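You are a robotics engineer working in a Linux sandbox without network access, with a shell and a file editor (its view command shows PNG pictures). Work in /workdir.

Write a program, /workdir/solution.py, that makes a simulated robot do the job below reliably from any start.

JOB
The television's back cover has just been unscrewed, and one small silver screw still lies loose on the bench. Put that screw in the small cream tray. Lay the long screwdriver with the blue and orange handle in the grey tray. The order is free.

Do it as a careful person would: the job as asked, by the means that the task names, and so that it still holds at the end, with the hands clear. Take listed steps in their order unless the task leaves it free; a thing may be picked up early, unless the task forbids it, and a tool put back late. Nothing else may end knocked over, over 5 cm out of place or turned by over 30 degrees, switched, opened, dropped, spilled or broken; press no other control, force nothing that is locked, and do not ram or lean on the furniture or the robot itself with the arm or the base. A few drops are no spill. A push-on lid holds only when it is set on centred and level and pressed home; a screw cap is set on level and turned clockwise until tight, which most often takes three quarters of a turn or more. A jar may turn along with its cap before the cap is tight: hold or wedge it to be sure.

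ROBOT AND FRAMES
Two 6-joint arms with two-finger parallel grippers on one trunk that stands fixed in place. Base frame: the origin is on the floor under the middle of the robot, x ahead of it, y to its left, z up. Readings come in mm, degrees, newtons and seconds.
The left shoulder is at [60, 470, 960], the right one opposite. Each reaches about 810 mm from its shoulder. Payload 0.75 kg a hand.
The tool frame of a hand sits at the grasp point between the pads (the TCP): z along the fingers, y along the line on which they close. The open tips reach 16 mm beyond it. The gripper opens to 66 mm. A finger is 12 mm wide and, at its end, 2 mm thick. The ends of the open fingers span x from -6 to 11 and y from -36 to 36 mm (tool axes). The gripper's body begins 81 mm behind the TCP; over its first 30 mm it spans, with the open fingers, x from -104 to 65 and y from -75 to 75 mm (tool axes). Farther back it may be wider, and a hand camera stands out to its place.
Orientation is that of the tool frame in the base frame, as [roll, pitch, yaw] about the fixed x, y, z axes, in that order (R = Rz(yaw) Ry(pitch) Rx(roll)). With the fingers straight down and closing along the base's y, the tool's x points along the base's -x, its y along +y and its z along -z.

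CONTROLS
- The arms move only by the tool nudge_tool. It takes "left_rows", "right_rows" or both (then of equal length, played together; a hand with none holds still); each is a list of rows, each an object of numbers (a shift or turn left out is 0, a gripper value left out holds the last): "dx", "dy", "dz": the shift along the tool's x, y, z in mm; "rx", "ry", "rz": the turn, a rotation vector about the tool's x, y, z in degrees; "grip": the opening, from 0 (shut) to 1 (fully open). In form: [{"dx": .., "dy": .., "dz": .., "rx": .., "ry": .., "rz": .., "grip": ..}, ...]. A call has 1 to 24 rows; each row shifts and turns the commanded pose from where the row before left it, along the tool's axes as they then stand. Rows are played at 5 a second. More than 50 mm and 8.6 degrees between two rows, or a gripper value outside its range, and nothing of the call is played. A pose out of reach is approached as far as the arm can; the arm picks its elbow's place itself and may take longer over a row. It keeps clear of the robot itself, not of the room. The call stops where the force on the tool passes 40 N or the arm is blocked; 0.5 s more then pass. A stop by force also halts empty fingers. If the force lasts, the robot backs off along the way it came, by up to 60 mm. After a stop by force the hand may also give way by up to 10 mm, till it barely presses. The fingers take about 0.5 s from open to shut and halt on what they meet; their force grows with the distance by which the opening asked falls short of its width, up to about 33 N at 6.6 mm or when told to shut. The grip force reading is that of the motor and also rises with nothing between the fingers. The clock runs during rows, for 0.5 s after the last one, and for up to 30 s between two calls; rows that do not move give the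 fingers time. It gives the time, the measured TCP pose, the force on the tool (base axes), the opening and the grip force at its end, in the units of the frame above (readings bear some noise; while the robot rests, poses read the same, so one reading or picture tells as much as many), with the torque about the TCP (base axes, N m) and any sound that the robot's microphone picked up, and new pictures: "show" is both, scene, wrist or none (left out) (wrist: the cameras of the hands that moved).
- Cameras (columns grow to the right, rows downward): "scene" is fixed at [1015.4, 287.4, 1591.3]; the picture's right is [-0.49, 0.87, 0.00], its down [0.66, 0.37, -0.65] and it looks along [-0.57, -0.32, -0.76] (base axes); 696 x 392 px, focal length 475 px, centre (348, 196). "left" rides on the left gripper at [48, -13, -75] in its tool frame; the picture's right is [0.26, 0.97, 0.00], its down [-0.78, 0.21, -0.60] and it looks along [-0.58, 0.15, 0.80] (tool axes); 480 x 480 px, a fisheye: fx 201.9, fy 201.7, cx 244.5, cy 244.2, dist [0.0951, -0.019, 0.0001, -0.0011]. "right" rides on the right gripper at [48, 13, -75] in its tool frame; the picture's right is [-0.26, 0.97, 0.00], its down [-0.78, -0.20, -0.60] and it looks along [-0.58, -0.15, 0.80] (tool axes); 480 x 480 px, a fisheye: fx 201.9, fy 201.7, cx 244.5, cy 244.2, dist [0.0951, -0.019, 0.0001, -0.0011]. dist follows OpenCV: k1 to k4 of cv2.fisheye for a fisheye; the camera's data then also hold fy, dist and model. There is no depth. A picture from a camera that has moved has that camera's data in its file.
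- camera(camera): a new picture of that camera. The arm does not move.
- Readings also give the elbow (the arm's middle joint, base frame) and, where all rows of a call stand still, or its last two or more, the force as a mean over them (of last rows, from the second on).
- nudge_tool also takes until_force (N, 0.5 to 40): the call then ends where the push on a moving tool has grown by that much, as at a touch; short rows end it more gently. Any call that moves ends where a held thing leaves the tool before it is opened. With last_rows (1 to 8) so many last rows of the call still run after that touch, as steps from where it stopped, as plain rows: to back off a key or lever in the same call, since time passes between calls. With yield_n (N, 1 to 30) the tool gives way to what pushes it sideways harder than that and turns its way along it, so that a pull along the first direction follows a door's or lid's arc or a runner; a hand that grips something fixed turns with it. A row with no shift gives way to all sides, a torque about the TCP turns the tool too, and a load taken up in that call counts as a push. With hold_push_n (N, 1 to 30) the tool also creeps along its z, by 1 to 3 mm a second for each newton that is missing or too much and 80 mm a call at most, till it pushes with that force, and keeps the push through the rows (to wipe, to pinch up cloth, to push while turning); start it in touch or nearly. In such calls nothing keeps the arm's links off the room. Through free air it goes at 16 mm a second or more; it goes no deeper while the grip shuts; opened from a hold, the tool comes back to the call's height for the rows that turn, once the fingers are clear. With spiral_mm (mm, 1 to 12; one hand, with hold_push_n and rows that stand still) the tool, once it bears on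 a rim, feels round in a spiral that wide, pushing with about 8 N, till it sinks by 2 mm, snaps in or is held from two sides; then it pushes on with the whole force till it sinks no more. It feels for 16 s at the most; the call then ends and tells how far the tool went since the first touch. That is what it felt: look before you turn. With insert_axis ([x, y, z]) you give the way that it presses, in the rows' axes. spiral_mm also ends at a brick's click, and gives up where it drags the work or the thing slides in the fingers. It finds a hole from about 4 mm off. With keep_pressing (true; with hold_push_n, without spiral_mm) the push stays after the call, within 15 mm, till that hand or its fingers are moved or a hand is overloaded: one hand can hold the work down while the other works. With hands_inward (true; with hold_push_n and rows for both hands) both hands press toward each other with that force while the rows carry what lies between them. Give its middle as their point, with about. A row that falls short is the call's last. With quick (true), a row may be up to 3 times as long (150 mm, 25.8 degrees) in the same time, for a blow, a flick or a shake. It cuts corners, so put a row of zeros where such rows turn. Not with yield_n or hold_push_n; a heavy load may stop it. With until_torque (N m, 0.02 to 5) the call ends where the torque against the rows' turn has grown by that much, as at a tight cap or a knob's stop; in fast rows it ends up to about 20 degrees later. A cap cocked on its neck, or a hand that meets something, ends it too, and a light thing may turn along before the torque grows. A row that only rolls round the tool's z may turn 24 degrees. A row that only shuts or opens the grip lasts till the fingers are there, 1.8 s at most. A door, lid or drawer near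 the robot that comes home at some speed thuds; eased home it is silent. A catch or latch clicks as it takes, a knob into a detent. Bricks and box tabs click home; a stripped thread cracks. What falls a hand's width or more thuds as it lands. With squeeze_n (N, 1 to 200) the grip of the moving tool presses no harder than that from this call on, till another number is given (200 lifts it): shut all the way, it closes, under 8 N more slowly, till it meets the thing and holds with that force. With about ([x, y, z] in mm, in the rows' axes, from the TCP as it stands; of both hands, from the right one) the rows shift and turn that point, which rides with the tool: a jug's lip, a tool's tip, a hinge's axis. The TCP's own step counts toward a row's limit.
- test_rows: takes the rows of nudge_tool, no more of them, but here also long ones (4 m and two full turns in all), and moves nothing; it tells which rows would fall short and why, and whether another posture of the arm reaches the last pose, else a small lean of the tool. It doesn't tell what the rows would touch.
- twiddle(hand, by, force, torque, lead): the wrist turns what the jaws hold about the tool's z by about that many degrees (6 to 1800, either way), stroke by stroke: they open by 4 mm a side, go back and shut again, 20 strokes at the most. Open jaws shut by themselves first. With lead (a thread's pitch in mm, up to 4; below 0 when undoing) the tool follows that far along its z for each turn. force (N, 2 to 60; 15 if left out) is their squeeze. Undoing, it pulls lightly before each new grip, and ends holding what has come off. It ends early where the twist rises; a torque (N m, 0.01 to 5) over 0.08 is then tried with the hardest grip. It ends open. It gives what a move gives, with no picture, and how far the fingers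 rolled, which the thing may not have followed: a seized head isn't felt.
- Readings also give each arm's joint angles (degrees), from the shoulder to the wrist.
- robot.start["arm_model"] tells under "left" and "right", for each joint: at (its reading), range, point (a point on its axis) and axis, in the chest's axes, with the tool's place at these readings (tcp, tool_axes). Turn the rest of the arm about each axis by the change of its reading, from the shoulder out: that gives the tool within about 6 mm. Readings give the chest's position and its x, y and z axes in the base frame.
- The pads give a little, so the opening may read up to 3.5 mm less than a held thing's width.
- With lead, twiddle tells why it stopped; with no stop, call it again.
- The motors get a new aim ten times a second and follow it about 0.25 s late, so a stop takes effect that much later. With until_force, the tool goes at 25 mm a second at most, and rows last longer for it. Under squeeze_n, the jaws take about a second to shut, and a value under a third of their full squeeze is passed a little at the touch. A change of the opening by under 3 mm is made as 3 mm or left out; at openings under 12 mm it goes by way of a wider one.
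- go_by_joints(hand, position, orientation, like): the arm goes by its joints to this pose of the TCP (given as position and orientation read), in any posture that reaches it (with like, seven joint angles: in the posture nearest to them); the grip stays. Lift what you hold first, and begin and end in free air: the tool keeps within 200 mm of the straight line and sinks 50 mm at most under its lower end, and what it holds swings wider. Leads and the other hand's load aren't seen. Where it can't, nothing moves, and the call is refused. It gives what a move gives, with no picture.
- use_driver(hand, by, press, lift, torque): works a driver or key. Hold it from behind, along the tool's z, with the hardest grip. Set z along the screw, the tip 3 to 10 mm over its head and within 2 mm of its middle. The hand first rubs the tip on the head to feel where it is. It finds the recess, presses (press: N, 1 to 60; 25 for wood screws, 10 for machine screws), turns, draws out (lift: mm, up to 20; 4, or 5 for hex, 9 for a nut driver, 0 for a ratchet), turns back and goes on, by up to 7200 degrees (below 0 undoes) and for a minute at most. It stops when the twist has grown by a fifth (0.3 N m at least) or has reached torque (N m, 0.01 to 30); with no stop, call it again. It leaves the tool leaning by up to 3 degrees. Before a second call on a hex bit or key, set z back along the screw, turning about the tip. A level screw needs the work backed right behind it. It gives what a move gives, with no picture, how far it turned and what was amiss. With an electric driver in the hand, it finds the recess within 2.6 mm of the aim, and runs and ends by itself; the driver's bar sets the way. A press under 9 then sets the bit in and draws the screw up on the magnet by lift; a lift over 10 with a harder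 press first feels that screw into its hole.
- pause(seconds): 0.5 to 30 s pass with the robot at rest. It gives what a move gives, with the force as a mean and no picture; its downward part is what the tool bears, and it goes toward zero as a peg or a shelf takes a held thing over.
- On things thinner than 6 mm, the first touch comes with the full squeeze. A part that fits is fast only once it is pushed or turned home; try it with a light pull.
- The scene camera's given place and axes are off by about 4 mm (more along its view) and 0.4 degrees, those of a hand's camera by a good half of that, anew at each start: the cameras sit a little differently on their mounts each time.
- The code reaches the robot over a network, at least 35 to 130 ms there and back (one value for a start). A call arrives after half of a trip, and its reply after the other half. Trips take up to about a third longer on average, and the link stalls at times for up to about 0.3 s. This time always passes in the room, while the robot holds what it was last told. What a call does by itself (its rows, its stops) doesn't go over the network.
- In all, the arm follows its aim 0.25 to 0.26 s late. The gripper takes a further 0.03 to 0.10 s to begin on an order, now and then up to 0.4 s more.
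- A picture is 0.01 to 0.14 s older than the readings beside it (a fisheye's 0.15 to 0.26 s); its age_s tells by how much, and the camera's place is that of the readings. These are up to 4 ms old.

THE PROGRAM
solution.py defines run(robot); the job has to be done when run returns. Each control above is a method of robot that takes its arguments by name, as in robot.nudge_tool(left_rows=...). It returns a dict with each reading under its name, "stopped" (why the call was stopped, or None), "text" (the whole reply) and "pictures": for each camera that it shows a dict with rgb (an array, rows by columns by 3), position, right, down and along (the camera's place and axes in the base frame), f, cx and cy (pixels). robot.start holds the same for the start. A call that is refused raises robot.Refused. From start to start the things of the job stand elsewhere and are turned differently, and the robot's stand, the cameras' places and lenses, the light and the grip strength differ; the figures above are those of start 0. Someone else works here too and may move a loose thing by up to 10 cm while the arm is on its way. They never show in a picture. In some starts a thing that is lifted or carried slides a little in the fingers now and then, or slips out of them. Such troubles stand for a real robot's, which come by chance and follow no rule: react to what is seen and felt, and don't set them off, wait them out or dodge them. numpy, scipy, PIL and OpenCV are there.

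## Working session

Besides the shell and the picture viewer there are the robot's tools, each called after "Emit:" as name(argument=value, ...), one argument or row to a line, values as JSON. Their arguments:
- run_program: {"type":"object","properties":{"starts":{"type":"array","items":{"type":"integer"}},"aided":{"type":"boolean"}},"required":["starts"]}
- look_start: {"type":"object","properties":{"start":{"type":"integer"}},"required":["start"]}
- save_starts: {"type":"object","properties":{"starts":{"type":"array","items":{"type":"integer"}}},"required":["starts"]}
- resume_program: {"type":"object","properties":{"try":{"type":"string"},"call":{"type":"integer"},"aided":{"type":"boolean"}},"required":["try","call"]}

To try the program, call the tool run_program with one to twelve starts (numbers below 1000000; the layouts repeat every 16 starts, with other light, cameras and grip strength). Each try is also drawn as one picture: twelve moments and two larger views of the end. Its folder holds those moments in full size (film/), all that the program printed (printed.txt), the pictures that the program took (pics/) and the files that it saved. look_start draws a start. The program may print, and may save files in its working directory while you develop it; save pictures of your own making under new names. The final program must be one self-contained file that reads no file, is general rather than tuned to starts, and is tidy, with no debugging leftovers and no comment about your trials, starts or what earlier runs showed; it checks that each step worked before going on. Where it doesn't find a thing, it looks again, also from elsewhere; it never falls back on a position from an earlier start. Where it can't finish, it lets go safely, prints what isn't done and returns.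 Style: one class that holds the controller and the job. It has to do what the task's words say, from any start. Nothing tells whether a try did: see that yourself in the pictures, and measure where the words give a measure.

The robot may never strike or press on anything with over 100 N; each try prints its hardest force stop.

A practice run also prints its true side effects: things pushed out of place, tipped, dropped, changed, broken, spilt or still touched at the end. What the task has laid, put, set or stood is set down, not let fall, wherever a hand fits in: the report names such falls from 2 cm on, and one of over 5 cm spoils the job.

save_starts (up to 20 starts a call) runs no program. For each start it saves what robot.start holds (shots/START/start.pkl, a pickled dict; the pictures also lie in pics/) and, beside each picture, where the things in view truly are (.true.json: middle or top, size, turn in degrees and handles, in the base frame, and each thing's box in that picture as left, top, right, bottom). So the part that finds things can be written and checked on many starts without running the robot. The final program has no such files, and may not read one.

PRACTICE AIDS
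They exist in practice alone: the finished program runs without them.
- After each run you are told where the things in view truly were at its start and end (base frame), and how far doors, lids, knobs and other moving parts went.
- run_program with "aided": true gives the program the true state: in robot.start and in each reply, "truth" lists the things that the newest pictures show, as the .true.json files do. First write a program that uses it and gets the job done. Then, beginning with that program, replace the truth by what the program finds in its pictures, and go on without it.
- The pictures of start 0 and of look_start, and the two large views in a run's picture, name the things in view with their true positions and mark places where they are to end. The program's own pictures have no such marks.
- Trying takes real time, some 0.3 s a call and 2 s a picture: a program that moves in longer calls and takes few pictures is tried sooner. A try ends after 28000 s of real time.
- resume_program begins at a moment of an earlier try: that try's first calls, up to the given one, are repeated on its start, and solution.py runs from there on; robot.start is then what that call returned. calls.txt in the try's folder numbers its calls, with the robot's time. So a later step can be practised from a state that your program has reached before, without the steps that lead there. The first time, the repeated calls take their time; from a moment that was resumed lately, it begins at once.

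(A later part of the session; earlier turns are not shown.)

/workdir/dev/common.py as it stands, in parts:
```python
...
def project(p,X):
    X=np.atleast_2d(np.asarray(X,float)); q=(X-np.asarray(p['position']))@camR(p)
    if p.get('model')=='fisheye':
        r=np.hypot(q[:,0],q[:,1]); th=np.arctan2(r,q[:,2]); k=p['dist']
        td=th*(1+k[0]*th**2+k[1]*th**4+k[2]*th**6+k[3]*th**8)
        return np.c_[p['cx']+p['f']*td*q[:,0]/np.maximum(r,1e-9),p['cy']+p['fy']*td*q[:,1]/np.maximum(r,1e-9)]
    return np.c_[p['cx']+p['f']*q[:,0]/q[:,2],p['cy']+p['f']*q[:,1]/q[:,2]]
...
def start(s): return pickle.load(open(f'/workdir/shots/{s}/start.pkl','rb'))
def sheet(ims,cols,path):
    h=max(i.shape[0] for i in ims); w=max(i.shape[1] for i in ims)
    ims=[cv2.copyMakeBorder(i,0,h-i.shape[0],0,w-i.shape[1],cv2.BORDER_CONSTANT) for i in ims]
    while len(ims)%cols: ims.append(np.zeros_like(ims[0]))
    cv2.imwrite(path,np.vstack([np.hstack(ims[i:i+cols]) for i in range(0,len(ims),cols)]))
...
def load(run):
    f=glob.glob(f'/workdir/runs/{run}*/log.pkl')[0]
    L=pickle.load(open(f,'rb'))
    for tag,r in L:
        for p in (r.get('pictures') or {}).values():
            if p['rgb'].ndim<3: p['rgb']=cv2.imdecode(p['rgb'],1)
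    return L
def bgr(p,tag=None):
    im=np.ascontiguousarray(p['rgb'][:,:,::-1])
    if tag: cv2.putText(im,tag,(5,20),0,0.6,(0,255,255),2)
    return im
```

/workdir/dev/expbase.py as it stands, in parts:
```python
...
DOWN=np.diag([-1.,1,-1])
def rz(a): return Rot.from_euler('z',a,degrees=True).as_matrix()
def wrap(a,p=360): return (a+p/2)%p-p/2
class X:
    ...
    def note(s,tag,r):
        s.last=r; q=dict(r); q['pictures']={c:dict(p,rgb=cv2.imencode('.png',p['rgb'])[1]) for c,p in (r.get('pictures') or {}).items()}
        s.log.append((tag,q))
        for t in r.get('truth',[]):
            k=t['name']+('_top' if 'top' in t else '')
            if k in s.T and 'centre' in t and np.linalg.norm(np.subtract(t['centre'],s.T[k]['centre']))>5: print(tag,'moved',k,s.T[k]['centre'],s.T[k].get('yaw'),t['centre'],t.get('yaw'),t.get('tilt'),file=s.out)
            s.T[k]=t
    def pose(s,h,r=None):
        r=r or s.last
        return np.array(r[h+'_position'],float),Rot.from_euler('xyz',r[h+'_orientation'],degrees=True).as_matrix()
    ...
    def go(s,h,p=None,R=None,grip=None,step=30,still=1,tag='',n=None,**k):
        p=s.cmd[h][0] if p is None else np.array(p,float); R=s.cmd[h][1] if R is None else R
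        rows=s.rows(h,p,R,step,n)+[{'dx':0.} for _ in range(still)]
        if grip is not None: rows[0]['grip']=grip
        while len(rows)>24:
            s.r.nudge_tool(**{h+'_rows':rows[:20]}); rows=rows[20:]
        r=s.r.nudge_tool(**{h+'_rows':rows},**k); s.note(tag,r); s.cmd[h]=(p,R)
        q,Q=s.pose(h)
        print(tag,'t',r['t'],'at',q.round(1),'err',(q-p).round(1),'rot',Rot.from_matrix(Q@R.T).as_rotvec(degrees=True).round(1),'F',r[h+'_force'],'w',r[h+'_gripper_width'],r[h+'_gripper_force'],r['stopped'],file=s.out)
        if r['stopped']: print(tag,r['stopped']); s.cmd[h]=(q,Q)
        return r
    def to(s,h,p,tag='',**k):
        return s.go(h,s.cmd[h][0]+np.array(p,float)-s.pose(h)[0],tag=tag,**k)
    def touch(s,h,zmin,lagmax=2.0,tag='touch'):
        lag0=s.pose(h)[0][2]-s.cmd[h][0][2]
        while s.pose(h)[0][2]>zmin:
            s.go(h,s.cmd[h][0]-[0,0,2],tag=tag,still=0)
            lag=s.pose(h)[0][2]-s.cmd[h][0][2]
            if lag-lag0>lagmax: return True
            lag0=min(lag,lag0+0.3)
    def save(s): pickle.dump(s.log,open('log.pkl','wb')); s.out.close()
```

```bash
cd /workdir/runs; sed 's/the commanded pose is now the measured one//' 003_start7/trace.txt | cut -c1-150; grep -h -E "moved|shut|drvup|screwup|creamover|greyover|greylow " 003_start0/trace.txt 003_start1/trace.txt 003_start14/trace.txt | cut -c1-150
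```

```text
Lsurvey1 t 2.6 at [295.8 461.7 898.4] err [ 0.8 -2.3 -1.6] rot [-0.3  0.5 -0.2] F [12.7, -2.0, -0.3] w 65.9 0.1 None
Lsurvey2 t 4.4 at [413.3 501.2 880.8] err [-1.7 -2.8  0.8] rot [-0.4 -0.3 -0.2] F [-13.2, -2.7, -1.7] w 65.9 0.0 None
screw820 t 6.6 at [360.  360.1 825.6] err [ 3.  -2.9  5.6] rot [-0.5 -0.4  0. ] F [2.7, -0.2, 6.5] w 25.9 0.2 None
screw785 t 7.8 at [357.3 361.9 785. ] err [ 3.3 -4.   5.6] rot [-0.5 -0.4  0. ] F [3.3, -1.6, 6.9] w 25.9 0.2 None
screw762 t 8.8 at [357.5 362.3 762. ] err [ 3.8 -4.7  5.6] rot [-0.5 -0.4  0. ] F [3.4, -2.9, 6.2] w 25.9 0.0 None
screw745 t 10.1 at [357.  363.6 744.3] err [ 3.8 -4.1  4.9] rot [-0.5 -0.4  0.1] F [2.7, -2.2, 6.5] w 25.9 0.1 None
touch t 10.9 at [356.4 363.9 742. ] err [ 3.2 -3.8  4.6] rot [-0.4 -0.3  0.1] F [-0.3, -0.7, 6.1] w 25.9 0.0 None
touch t 11.7 at [356.5 364.1 740.3] err [ 3.3 -3.6  4.9] rot [-0.5 -0.4  0.1] F [0.1, -0.9, 6.3] w 25.9 0.0 None
touch t 12.4 at [355.7 364.5 738.1] err [ 2.5 -3.2  4.7] rot [-0.3 -0.2  0.1] F [-1.3, -0.4, 6.6] w 25.9 0.1 None
touch t 13.2 at [356.  364.2 736.7] err [ 2.8 -3.5  5.3] rot [-0.4 -0.3  0. ] F [-0.9, -0.2, 10.5] w 25.9 0.1 None
touch t 14.0 at [356.2 364.1 736.6] err [ 3.  -3.6  7.2] rot [-0.4 -0.3  0. ] F [-2.2, 0.7, 16.4] w 25.5 0.1 None
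screwdown t 14.9 at [356.2 364.1 736.5] err [ 3.  -3.6  7.1] rot [-0.4 -0.3  0. ] F [-3.9, 0.7, 17.2] w 25.5 0.0 None
shut t 16.3 at [357.3 363.5 736.3] err [ 4.1 -4.2  6.9] rot [-0.6 -0.6 -0.2] F [-1.7, -1.4, 15.5] w 15.9 33.1 None
screwup moved cover screw [357.0, 363.0, 724.0] -125.0 [352.0, 366.0, 759.0] -126.0 77
screwup t 18.1 at [352.2 365.4 772.4] err [-5.1  1.9 -7.6] rot [-0.   1.4 -0. ] F [-1.6, 0.3, -10.7] w 15.9 32.7 None
creamover moved cover screw [352.0, 366.0, 759.0] -126.0 [266.0, 443.0, 774.0] -177.0 76
creamover t 20.3 at [265.5 442.1 786.9] err [ 0.5 -1.9 -3.1] rot [-0.5  0.9  0.1] F [11.9, -2.8, -7.5] w 15.9 33.0 None
creamlow moved cover screw [266.0, 443.0, 774.0] -177.0 [250.0, 442.0, 758.0] -176.0 75
creamlow t 21.9 at [249.7 443.4 770.8] err [ 5.2 -2.5  2.7] rot [-0.6 -0.8  0.1] F [4.0, 2.1, 8.8] w 15.9 33.3 None
 moved cover screw [250.0, 442.0, 758.0] -176.0 [246.0, 441.0, 733.0] -176.0 75
 t 23.4 at [245.7 444.  746.1] err [ 5.9 -2.5  2.8] rot [-0.6 -0.8  0.1] F [5.0, 0.2, 8.6] w 15.9 32.9 None
touch t 24.2 at [245.4 443.5 744.1] err [ 5.6 -3.   2.8] rot [-0.6 -0.7  0.1] F [3.9, -0.3, 9.1] w 15.9 32.9 None
touch t 25.0 at [245.1 443.7 742.3] err [ 5.3 -2.8  3. ] rot [-0.6 -0.8  0.2] F [3.8, 0.9, 8.4] w 15.9 33.0 None
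touch t 25.8 at [244.7 443.8 740.3] err [ 4.9 -2.7  3. ] rot [-0.6 -0.7  0.2] F [3.7, 0.0, 8.9] w 15.9 33.7 None
touch t 26.5 at [243.9 443.8 738.7] err [ 4.1 -2.7  3.4] rot [-0.6 -0.6  0.2] F [1.1, 1.9, 19.9] w 15.9 33.0 None
touch t 27.3 at [244.  443.8 738.4] err [ 4.2 -2.7  5.1] rot [-0.6 -0.7  0.1] F [-0.8, 2.6, 33.4] w 15.9 32.6 None
touch t 28.3 at [244.  443.9 738.5] err [ 4.2 -2.6  7.2] rot [-0.6 -0.8 -0. ] F [-0.2, -0.5, 4.8] w 15.9 33.3 stopped in row 1 (left hand): the force 
touch t 29.0 at [244.2 443.8 738.5] err [ 0.2 -0.1  2. ] rot [-0.1 -0.1 -0. ] F [-0.6, 0.7, 23.2] w 15.9 33.1 None
touch t 29.8 at [245.  443.6 738.2] err [ 1.  -0.3  3.7] rot [-0.1 -0.4 -0. ] F [-3.1, 5.7, 36.9] w 15.9 33.5 None
open t 30.6 at [245.5 443.3 738.9] err [ 1.5 -0.6  4.4] rot [-0.1 -0.6 -0.3] F [1.2, -1.8, 1.1] w 16.6 24.5 stopped in row 2 (left hand): the force on
creamafter moved cover screw [245.0, 440.0, 726.0] -179.0 [254.0, 447.0, 812.0] 180.0 81
creamafter t 32.7 at [254.  444.9 825.4] err [-6.   0.9 -4.6] rot [0.2 1.3 0.3] F [0.6, -1.4, -13.8] w 16.3 28.7 None
park moved cover screw [254.0, 447.0, 812.0] 180.0 [265.0, 459.0, 726.0] -110.0 80
park t 34.5 at [292.3 444.7 942.7] err [-2.7  0.7 -7.3] rot [0.  1.2 0.2] F [1.1, -0.3, -10.7] w 65.9 0.2 None
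Rsurvey1 t 36.3 at [ 285.9 -161.3  932.2] err [-0.5  2.5 -7.8] rot [-0.6  0.5  0.1] F [9.5, 15.6, -0.1] w 65.9 0.1 None
tray930 t 39.5 at [ 396.6 -413.9  929. ] err [-3.9  3.1 -1. ] rot [ 1.   0.1 -0.1] F [-13.2, -1.6, -1.4] w 65.9 0.1 None
tray860 t 41.3 at [ 401.8 -473.5  861.9] err [1.3 3.5 1.9] rot [ 1.2 -0.4 -0. ] F [2.3, 0.7, 8.1] w 65.9 0.1 None
drv880 t 44.5 at [ 315.4 -144.5  883.6] err [-1.  -0.7  3.6] rot [ 0.9 -0.3  0.2] F [-9.4, -14.2, -0.6] w 65.9 0.1 None
drv810 t 45.9 at [ 337.6 -139.   818.5] err [1.2 4.8 8.5] rot [ 1.1 -0.6  0.2] F [2.1, 3.7, 7.2] w 50.0 0.0 None
drv775 t 47.2 at [ 337.9 -142.9  775. ] err [2.7 5.7 8.5] rot [ 1.  -0.6  0.4] F [1.9, 2.6, 6.4] w 50.0 0.2 None
drv750 t 48.8 at [ 337.  -144.   749.4] err [3.3 5.5 7.9] rot [ 1.  -0.6  0.2] F [3.3, 3.4, 6.2] w 50.0 0.1 None
drv741 t 50.0 at [ 336.1 -144.9  741. ] err [3.  4.5 7.9] rot [ 1.  -0.5  0.1] F [0.2, 1.1, 6.9] w 50.0 0.1 None
shut t 51.4 at [ 336.4 -145.1  740.2] err [3.3 4.3 7.1] rot [ 0.8 -0.6  0.1] F [0.3, -0.8, 6.9] w 24.4 33.3 None
drvup t 53.6 at [ 330.7 -149.5  781.2] err [ -0.7  -4.4 -38.8] rot [-0.8  0.6 -0.1] F [-2.8, -5.2, -1.7] w 0.0 26.0 stopped in row 6 (right hand): the
greyover t 57.8 at [ 394.8 -472.7  815.7] err [-5.7  4.3 -9.3] rot [ 1.1  1.1 -0.2] F [-4.5, 1.1, -9.1] w 0.0 25.8 None
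greylow t 59.0 at [ 403.8 -477.1  808.6] err [-2.4  4.1 -0.7] rot [ 1.  -0.1 -0. ] F [-12.0, 2.6, 3.0] w 0.0 26.2 None
greylower t 61.4 at [ 406.1 -477.1  755.3] err [3.2 4.  2.6] rot [ 1.  -0.5 -0.1] F [1.3, -0.3, 6.8] w 0.0 25.5 None
touch t 62.2 at [ 406.3 -477.   753.4] err [3.4 4.1 2.7] rot [ 1.  -0.5 -0.1] F [3.8, -0.5, 6.9] w 0.0 26.0 None
touch t 62.9 at [ 405.8 -477.   751.3] err [2.9 4.1 2.6] rot [ 1.  -0.5 -0.1] F [3.0, -0.9, 6.3] w 0.0 25.3 None
touch t 63.7 at [ 405.3 -477.   748.7] err [2.4 4.1 2. ] rot [ 1.1 -0.4 -0.2] F [0.5, -0.9, 6.8] w 0.0 25.8 None
touch t 64.5 at [ 405.3 -477.   747.2] err [2.4 4.1 2.5] rot [ 1.1 -0.5 -0.2] F [1.9, -1.3, 8.2] w 0.0 25.6 None
touch t 65.2 at [ 404.6 -476.6  745.1] err [1.7 4.5 2.4] rot [ 1.1 -0.2 -0.1] F [-0.3, 0.0, 7.4] w 0.0 26.0 None
touch t 66.0 at [ 404.7 -476.7  742.9] err [1.8 4.4 2.2] rot [ 1.1 -0.4 -0.1] F [0.1, -0.8, 6.3] w 0.0 25.9 None
touch t 66.8 at [ 404.5 -476.5  741.1] err [1.6 4.6 2.4] rot [ 1.1 -0.4 -0.1] F [0.1, 0.1, 7.1] w 0.0 25.5 None
touch t 67.5 at [ 404.6 -476.7  739.5] err [1.7 4.4 2.8] rot [ 1.1 -0.4 -0.1] F [-2.1, -0.4, 10.2] w 0.0 25.9 None
touch t 68.3 at [ 404.9 -476.7  739.3] err [2.  4.4 4.6] rot [ 1.1 -0.5 -0.1] F [-4.7, -0.6, 18.1] w 0.0 25.6 None
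touch t 69.1 at [ 405.  -476.7  739.2] err [2.1 4.4 6.5] rot [ 1.2 -0.5 -0.1] F [-7.3, -1.9, 22.7] w 0.0 25.5 None
open moved scrap tray [370.0, -430.0, 745.0] -90.0 [358.0, -440.0, 745.0] -91.0 0
open t 71.3 at [ 407.6 -476.   742.9] err [ 4.7  5.1 10.2] rot [ 1.2 -1.   0.1] F [-4.7, 0.0, 6.4] w 41.8 0.1 None
greyafter t 74.1 at [ 395.  -475.1  867.2] err [ -5.5   1.9 -12.8] rot [1.4 1.4 0.1] F [0.2, -0.3, -11.6] w 42.9 0.1 None
shut t 17.1 at [560.2 364.1 736.4] err [ 2.3 -3.7  7.2] rot [-0.5 -0.2  0. ] F [-1.8, -0.2, 10.0] w 15.8 33.3 None
screwup moved cover screw [558.0, 362.0, 724.0] -121.0 [550.0, 363.0, 750.0] -123.0 72
screwup t 18.9 at [552.9 365.1 761.8] err [ -7.3   1.  -18.2] rot [-0.2  2.2 -0.1] F [2.6, 0.0, -8.3] w 15.8 33.0 None
creamover moved cover screw [550.0, 363.0, 750.0] -123.0 [373.0, 264.0, 772.0] -172.0 71
creamover t 21.8 at [375.9 264.4 783.7] err [ 0.9 -3.6 -6.3] rot [0.2 0.9 0.4] F [10.7, -6.2, -8.2] w 15.8 33.3 None
creamlow moved cover screw [373.0, 264.0, 772.0] -172.0 [351.0, 271.0, 755.0] -172.0 71
 moved cover screw [351.0, 271.0, 755.0] -172.0 [354.0, 268.0, 743.0] -172.0 70
creamafter moved cover screw [355.0, 265.0, 726.0] 180.0 [361.0, 268.0, 808.0] 179.0 81
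park moved cover screw [361.0, 268.0, 808.0] 179.0 [377.0, 284.0, 726.0] 68.0 80
shut t 55.3 at [ 536.7 -144.7  739. ] err [-0.3  1.   4.9] rot [0.2 0.2 0.2] F [-19.4, -12.5, 5.3] w 24.2 33.2 None
drvup moved cross-head screwdriver [515.0, -88.0, 733.0] 113.0 [509.0, -92.0, 794.0] 113.0 2
drvup t 57.7 at [ 528.9 -147.7  800.1] err [ -2.8  -3.  -19.9] rot [-1.   1.7  0.3] F [17.3, 10.8, -7.5] w 24.0 33.3 None
greyover moved cross-head screwdriver [509.0, -92.0, 794.0] 113.0 [569.0, -422.0, 820.0] 122.0 2
greyover t 61.9 at [ 598.7 -473.6  824.7] err [-1.8  3.4 -0.3] rot [ 0.9  0.2 -0. ] F [-22.7, 1.6, 0.1] w 24.0 32.6 None
greylow moved cross-head screwdriver [569.0, -422.0, 820.0] 122.0 [572.0, -425.0, 799.0] 122.0 2
greylow t 63.2 at [ 601.8 -477.   804.4] err [-0.5  3.3  4.1] rot [ 0.9  0.  -0. ] F [-1.1, 0.8, 3.5] w 24.0 32.9 None
greylower moved cross-head screwdriver [572.0, -425.0, 799.0] 122.0 [572.0, -425.0, 747.0] 122.0 1
shut t 17.3 at [407.9 411.7 735.1] err [ 6.7 -3.3  8.8] rot [-0.5 -1.1 -0. ] F [-3.6, 0.0, 16.2] w 16.0 20.6 None
screwup moved cover screw [405.0, 413.0, 723.0] -126.0 [400.0, 413.0, 759.0] -128.0 82
screwup t 19.1 at [402.7 411.7 771.3] err [-5.2  0.  -8.7] rot [-0.2  1.5  0.1] F [-1.5, 0.7, -10.3] w 16.0 21.4 None
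creamover moved cover screw [400.0, 413.0, 759.0] -128.0 [298.0, 394.0, 723.0] -25.0 80
creamover t 22.0 at [263.7 360.3 786.6] err [13.7  6.3 -3.4] rot [0.3 0.5 5.1] F [-3.1, 1.1, 0.3] w 0.0 16.6 stopped in row 9 (left hand): the held th
shut t 48.6 at [386.5 -93.1 740.4] err [0.8 3.7 7.4] rot [ 0.8 -0.1  0.1] F [-9.4, -9.5, 4.9] w 23.4 20.8 None
drvup t 50.8 at [381.8 -98.  781.4] err [  0.3  -4.9 -38.6] rot [-0.6  0.9 -0.2] F [-1.5, 0.5, 0.4] w 0.0 16.9 stopped in row 6 (right hand): the held
greyover t 55.1 at [ 445.2 -422.4  814.2] err [ -5.3   4.6 -10.8] rot [0.7 1.1 0.1] F [-2.2, 1.7, -8.8] w 0.0 16.1 None
greylow t 56.3 at [ 452.5 -427.   811.9] err [-3.3  4.5  1.1] rot [0.9 0.  0.1] F [-12.0, 0.0, 4.3] w 0.0 16.9 None
open moved scrap tray [420.0, -380.0, 745.0] -90.0 [408.0, -390.0, 745.0] -90.0 0
shut t 16.9 at [455.3 464.2 736.1] err [4.  0.  9.6] rot [-0.3 -0.8  0.2] F [-8.1, 1.5, 19.8] w 16.4 26.1 None
screwup moved cover screw [455.0, 464.0, 724.0] -128.0 [448.0, 463.0, 757.0] -129.0 91
screwup t 18.7 at [449.2 463.5 769.9] err [ -6.1  -0.7 -10.1] rot [-0.3  1.4 -0. ] F [-1.4, 0.4, -10.6] w 16.4 26.3 None
creamover moved cover screw [448.0, 463.0, 757.0] -129.0 [293.0, 440.0, 773.0] -179.0 90
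creamover t 21.3 at [294.8 439.3 785.1] err [-0.2  2.3 -4.9] rot [-0.   0.6  0.4] F [12.6, -0.6, -7.6] w 16.4 25.9 None
creamlow moved cover screw [293.0, 440.0, 773.0] -179.0 [280.0, 435.0, 761.0] -179.0 90
 moved cover screw [280.0, 435.0, 761.0] -179.0 [275.0, 437.0, 734.0] -179.0 91
creamafter moved cover screw [274.0, 438.0, 726.0] -168.0 [283.0, 435.0, 813.0] -168.0 79
park moved cover screw [283.0, 435.0, 813.0] -168.0 [304.0, 457.0, 726.0] 90.0 80
shut t 51.6 at [438.  -43.7 740.9] err [0.7 1.6 7. ] rot [ 0.6 -0.2  0.1] F [-10.0, -12.9, 5.1] w 23.8 26.3 None
drvup moved cross-head screwdriver [416.0, 12.0, 733.0] 113.0 [408.0, 6.0, 791.0] 113.0 2
drvup t 54.0 at [430.1 -49.  799.1] err [ -2.9  -5.3 -20.9] rot [-1.3  1.3 -0.1] F [5.8, 7.2, -9.7] w 23.4 26.4 None
greyover moved cross-head screwdriver [408.0, 6.0, 791.0] 113.0 [469.0, -326.0, 808.0] 122.0 4
greyover t 58.4 at [ 496.8 -373.7  814.3] err [ -3.7   3.3 -10.7] rot [0.7 1.5 0.2] F [18.7, 3.5, -8.8] w 22.8 26.4 None
greylow moved cross-head screwdriver [469.0, -326.0, 808.0] 122.0 [475.0, -328.0, 807.0] 122.0 5
greylow t 59.6 at [ 502.4 -375.7  813.7] err [-1.8  4.5  3. ] rot [1.  0.1 0.2] F [-7.9, 0.0, 3.8] w 22.8 26.0 None
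greylower moved cross-head screwdriver [475.0, -328.0, 807.0] 122.0 [478.0, -329.0, 748.0] 122.0 6
```

View /workdir/runs/003_start14/film.png

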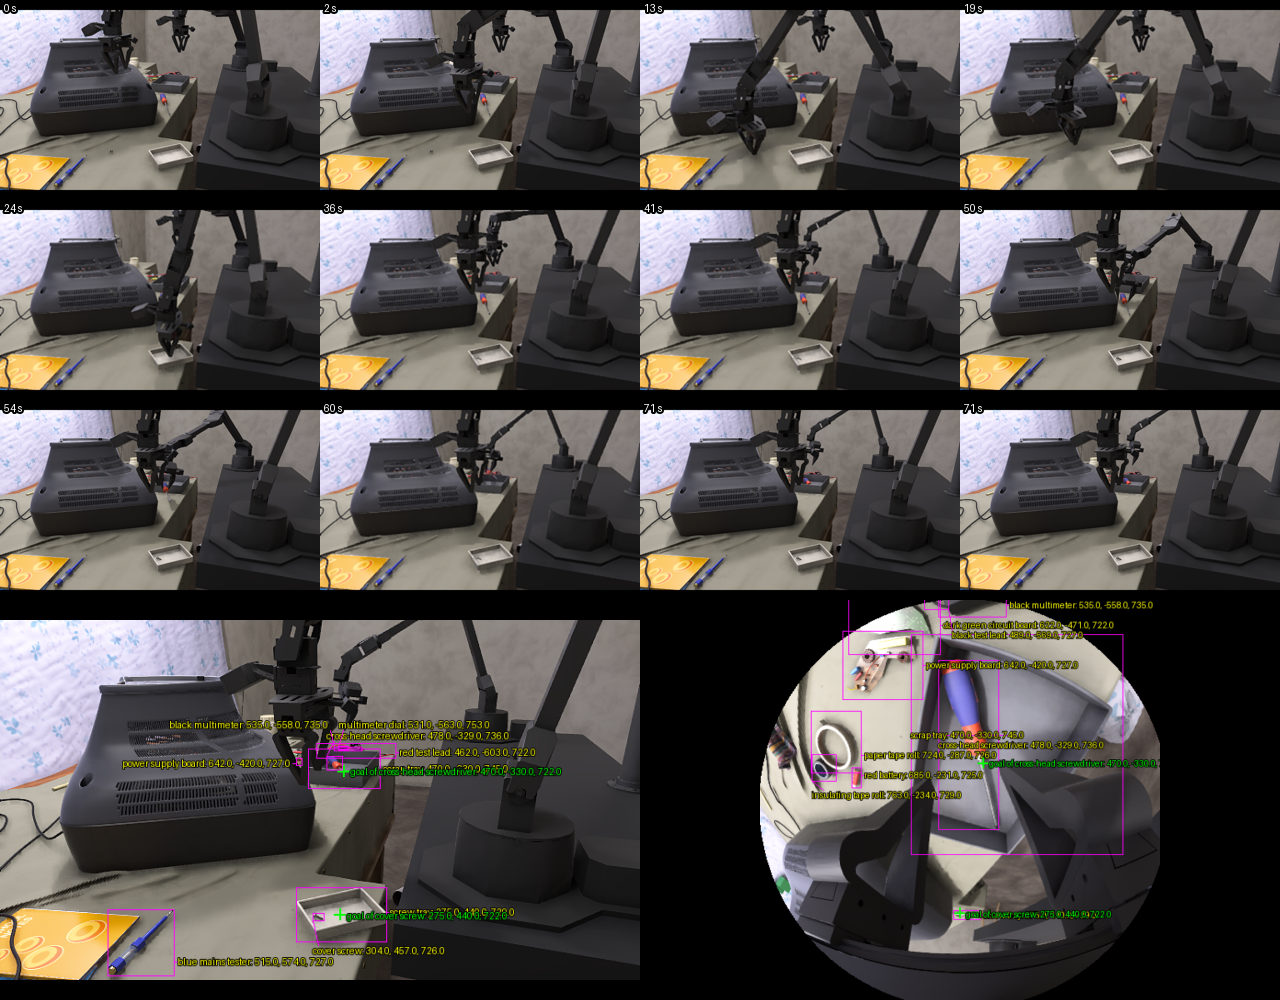

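```bash
cd /workdir/dev; python3 -c "
from common import *
L=load('003_start14')
ims=[bgr(r['pictures']['right'],t) for t,r in L[1:] if 'right' in r['pictures'] and t in ('Rsurvey1','tray930','tray860','drv880','drv810','drv775','shut','drvup','greyover','greylow','open','greyafter')]
sheet(ims,4,'../pics/a.png')
"
```

```text
(no output)
```

View /workdir/pics/a.png

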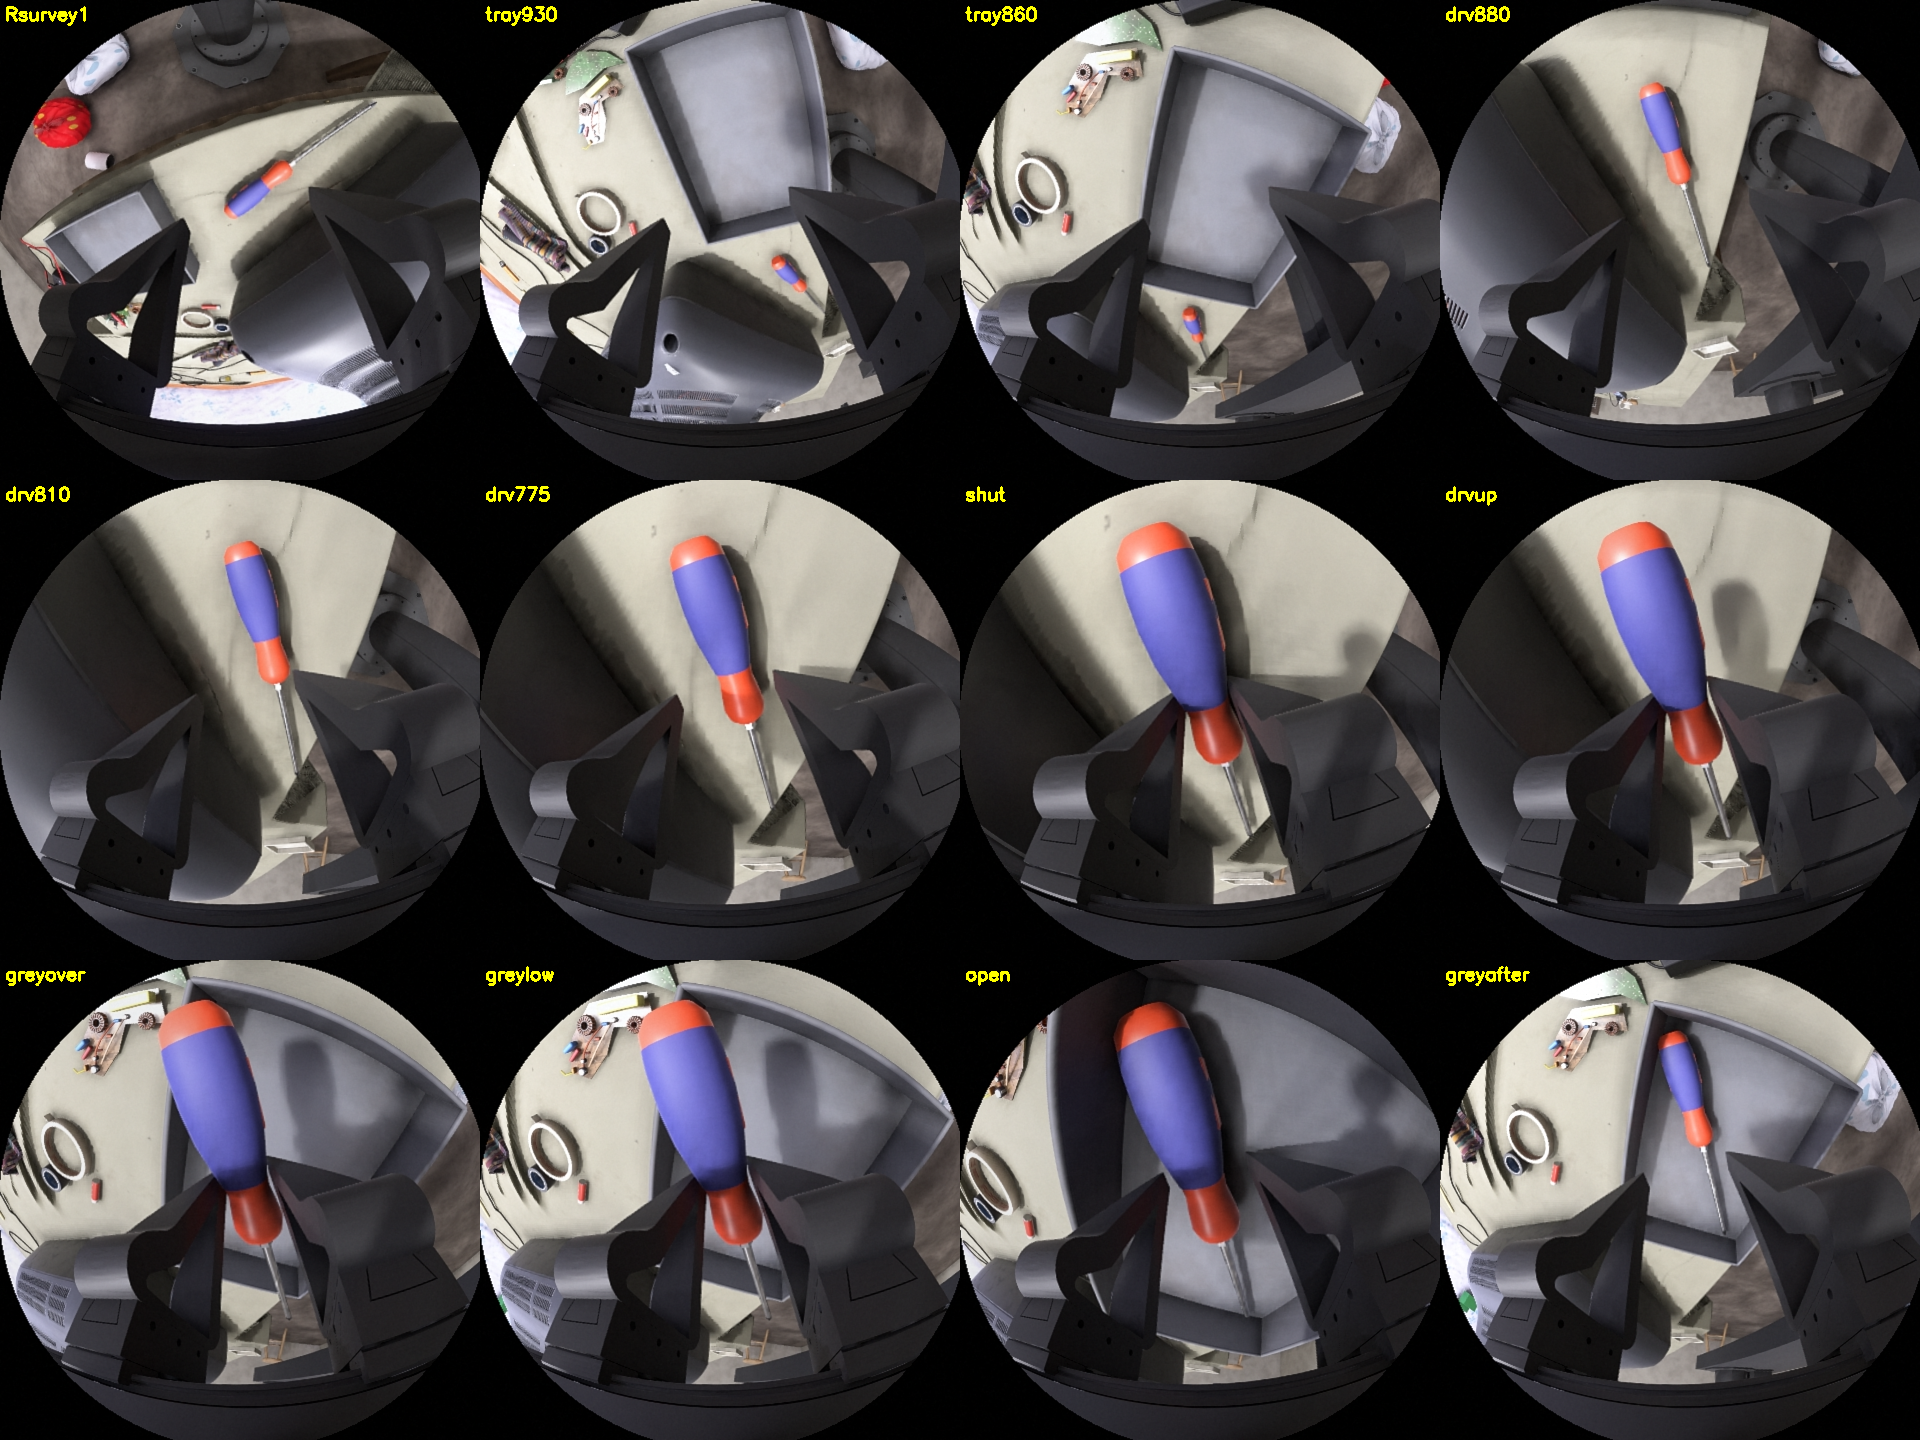

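```bash
cd /workdir; cat dev/expbase.py - > solution.py <<'E'
def run(robot):
    x=X(robot)
    try:
        cam=robot.start['pictures']['scene']; P=np.array([330,680,960.]); d=P-cam['position']; a=np.degrees(np.arctan2(d[1],d[0]))
        x.go('left',[400,500,980],DOWN)
        x.go('left',P,rz(a)@DOWN,show='both',tag='yz66')
        for g in (0.75,0.55,0.4,0.2,0): x.go('left',grip=g,still=2,show='both',tag=f'yz{g}')
        x.go('left',P,rz(a+90)@DOWN,grip=0.5,show='both',tag='xz')
        x.go('left',P,rz(a+180)@DOWN,show='both',tag='yzb')
    finally: x.save()
E
```

```text
(no output)
```

Emit:
run_program(
  starts=[4],
  aided=true,
)

```text
start 4: the program ran to its end; ended at 20 s after 9 calls; force stops 0; side effects: none; picture: runs/004_start4/film.png
truly, at the start (base frame, mm): cover screw middle [457.0, 463.0, 723.0], turned -129.0 degrees; screw tray top [269.0, 436.0, 722.0], turned -133.0 degrees; cross-head screwdriver middle [412.0, 11.0, 733.0], turned 114.0 degrees; scrap tray top [470.0, -330.0, 722.0], turned -90.0 degrees; screw tray middle [269.0, 436.0, 729.0], turned -133.0 degrees; television back cover middle [691.0, 153.0, 933.0], turned -59.0 degrees; tube television middle [691.0, 153.0, 878.0], turned -59.0 degrees; blue mains tester middle [515.0, 574.0, 727.0], turned -87.0 degrees; scrap tray middle [470.0, -330.0, 745.0], turned -90.0 degrees
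truly, at the end (base frame, mm): cover screw middle [457.0, 463.0, 723.0], turned -129.0 degrees; screw tray top [269.0, 436.0, 722.0], turned -133.0 degrees; cross-head screwdriver middle [412.0, 11.0, 733.0], turned 114.0 degrees; scrap tray top [470.0, -330.0, 722.0], turned -90.0 degrees; blue mains tester middle [515.0, 574.0, 727.0], turned -87.0 degrees; screw tray middle [269.0, 436.0, 729.0], turned -133.0 degrees; blue notebook cover middle [606.0, 736.0, 725.0], turned to -0.0 degrees (shut 0.0, open 180.0); blue notebook middle [606.0, 735.0, 722.0], turned -72.0 degrees; yellow notebook cover middle [639.0, 618.0, 728.0], turned to -0.0 degrees (shut 0.0, open 180.0); yellow notebook middle [639.0, 617.0, 725.0], turned -80.0 degrees; scrap tray middle [470.0, -330.0, 745.0], turned -90.0 degrees; television back cover middle [691.0, 153.0, 933.0], turned -59.0 degrees; tube television middle [691.0, 153.0, 878.0], turned -59.0 degrees
truly, parts that move: yellow notebook cover turns from 0 (shut) to 180 (open) degrees: -0 at the start, -0 to -0 on the way, -0 at the end; blue notebook cover turns from 0 (shut) to 180 (open) degrees: -0 at the start, -0 to -0 on the way, -0 at the end
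```

```bash
cd /workdir/dev; cat > t2.py <<'E'
from common import *
L=dict(load('004_start4'))
ims=[]
for tag,ax in [('yz66',1),('yz0.55',1),('xz',0)]:
    r=L[tag]; p=r['pictures']['scene']; P=np.array(r['left_position']); R=Rot.from_euler('xyz',r['left_orientation'],degrees=True).as_matrix()
    S=2.2; a,z=np.meshgrid(np.arange(-120,120,1/S),np.arange(-220,40,1/S)); Q=np.zeros(a.shape+(3,)); Q[...,ax]=a; Q[...,2]=z
    uv=project(p,Q.reshape(-1,3)@R.T+P).reshape(a.shape+(2,)).astype(np.float32)
    im=cv2.remap(bgr(p),uv[...,0],uv[...,1],cv2.INTER_CUBIC); im=(255*(im/255.)**0.6).astype(np.uint8)
    for k in range(-120,120,20): cv2.line(im,(int((k+120)*S),0),(int((k+120)*S),999),(0,200,0),1); cv2.putText(im,str(k),(int((k+120)*S),560),0,0.35,(0,0,255),1)
    for k in range(-220,40,20): cv2.line(im,(0,int((k+220)*S)),(999,int((k+220)*S)),(0,200,0),1); cv2.putText(im,str(k),(0,int((k+220)*S)),0,0.35,(0,0,255),1)
    ims.append(im)
sheet(ims,3,'../pics/a.png')
E
python3 t2.py
```

```text
(no output)
```

View /workdir/pics/a.png

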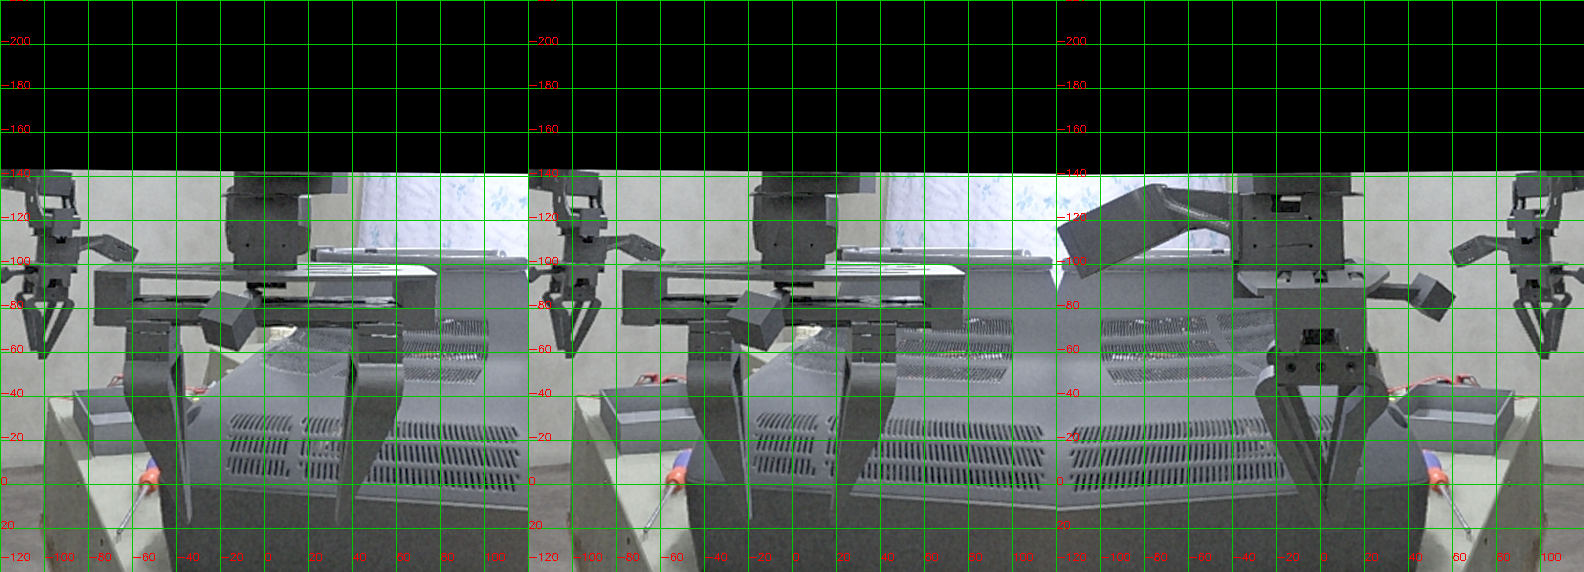

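```bash
cd /workdir; python3 - <<'E'
s=open('dev/expbase.py').read()
s=s.replace("""if k in s.T and 'centre' in t and np.linalg.norm""","""if k in s.T and 'centre' in t and k!=getattr(s,'held',None) and np.linalg.norm""")
s=s.replace("""        lag0=s.pose(h)[0][2]-s.cmd[h][0][2]
""","""        lag0=s.pose(h)[0][2]-s.cmd[h][0][2]; f0=s.last[h+'_force'][2]
""").replace("if lag-lag0>lagmax: return True","if lag-lag0>lagmax or s.last[h+'_force'][2]-f0>7 or s.last['stopped']: return True")
s=s.replace("if r['stopped']: print(tag,r['stopped']);","if r['stopped']: print(tag,r['stopped'][:70]);")
open('dev/expbase.py','w').write(s)
E
cat dev/expbase.py - > solution.py <<'E'
def screw(x):
    h='left'; tr=lambda:np.array(x.T['screw tray']['centre'])
    t=tr()
    x.go(h,[t[0]+50,t[1]+20,900],DOWN,show='wrist',tag='Lsurvey1')
    x.go(h,[t[0]+170,t[1]+60,880],DOWN,show='wrist',tag='Lsurvey2')
    sc=lambda:np.array(x.T['cover screw']['centre'])
    ps=lambda:wrap(x.T['cover screw']['yaw']+90,180)
    for att in range(4):
        x.held=None
        c=sc(); x.go(h,[c[0],c[1],820],rz(ps())@DOWN,grip=0.4,show='wrist',tag='screw820')
        c=sc(); x.to(h,[c[0],c[1],785],R=rz(ps())@DOWN,show='wrist',tag='screw785')
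        c=sc(); x.to(h,[c[0],c[1],762],show='wrist',tag='screw762')
        c=sc(); x.to(h,[c[0],c[1],742],tag='screw745',step=8)
        x.touch(h,725)
        x.held='cover screw'
        x.go(h,grip=0,tag='shut',still=2)
        p=x.pose(h)[0]
        r=x.go(h,[p[0],p[1],780],step=12,show='wrist',tag='screwup')
        if r['left_gripper_width']<1: continue
        t=tr(); r=x.go(h,[t[0]+20,t[1],790],DOWN,step=20,show='wrist',tag='creamover')
        if r['left_gripper_width']<1: continue
        t=tr(); x.to(h,[t[0],t[1],744],step=8); x.touch(h,730)
        x.go(h,x.cmd[h][0]+[0,0,3],tag='ease')
        x.go(h,grip=0.3,still=2,tag='open')
        x.go(h,[t[0]+15,t[1],830],step=15,show='wrist',tag='creamafter')
        break
    x.go(h,[t[0]+50,t[1],950],grip=1,tag='park')
def driver(x,off):
    h='right'; N='cross-head screwdriver'
    def g():
        t=x.T[N]; a=np.radians(t['yaw']); return np.array(t['centre'])-off*np.array([np.cos(a),np.sin(a),0]),t['yaw']
    def pl():
        t=x.T['scrap tray_top']; psi=wrap(t['yaw']+29-90,180)+90; a=np.radians(psi); return np.array(t['top'])-(off-2)*np.array([np.cos(a),np.sin(a),0])+[-6,0,0],psi
    c,psi=g(); x.held=None
    x.go(h,[c[0]-50,c[1]-20,940],DOWN,show='wrist',tag='Rsurvey1')
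    t,tp=pl()
    x.go(h,[t[0],t[1]+30,900],rz(tp)@DOWN,show='wrist',tag='tray900')
    for att in range(4):
        x.held=None
        c,psi=g()
        x.go(h,[c[0]-20,c[1],880],rz(psi)@DOWN,show='wrist',tag='drv880')
        c,psi=g()
        a=np.radians(psi); R=Rot.from_rotvec(-8*np.array([np.cos(a),np.sin(a),0]),degrees=True).as_matrix()@rz(psi)@DOWN
        x.go(h,[c[0],c[1],810],R,grip=0.75,tag='drv810')
        c,psi=g(); x.to(h,[c[0],c[1],775],show='wrist',tag='drv775',step=15)
        c,psi=g(); x.to(h,[c[0],c[1],750],tag='drv750',step=8)
        x.to(h,[c[0],c[1],741],tag='drv741',step=5)
        x.held=N
        x.go(h,grip=0,still=2,tag='shut')
        p=x.pose(h)[0]
        r=x.go(h,[p[0]-5,p[1],820],step=12,show='wrist',tag='drvup')
        if r['right_gripper_width']<5: x.go(h,grip=1); continue
        t,tp=pl(); r=x.go(h,[t[0],t[1],825],rz(tp-psi)@R,step=20,show='wrist',tag='greyover')
        if r['right_gripper_width']<5: x.go(h,grip=1); continue
        t,tp=pl(); x.to(h,[t[0],t[1],800],step=10,tag='greylow')
        x.to(h,[t[0],t[1],750],step=8,tag='greylower'); print('off',off,'tilt',x.T[N]['tilt'],'dz',round(x.T[N]['centre'][2]-x.pose(h)[0][2],1),'w',x.last['right_gripper_width'],x.last['right_gripper_force']); x.touch(h,730)
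        x.go(h,grip=0.55,still=2,tag='open')
        x.go(h,[t[0]-5,t[1],880],step=15,show='wrist',tag='greyafter')
        break
def run(robot):
    x=X(robot)
    try: screw(x); driver(x,[68,76,84,92][int(robot.start['left_position'][0]*10)%4])
    finally: x.save()
E
```

```text
(no output)
```

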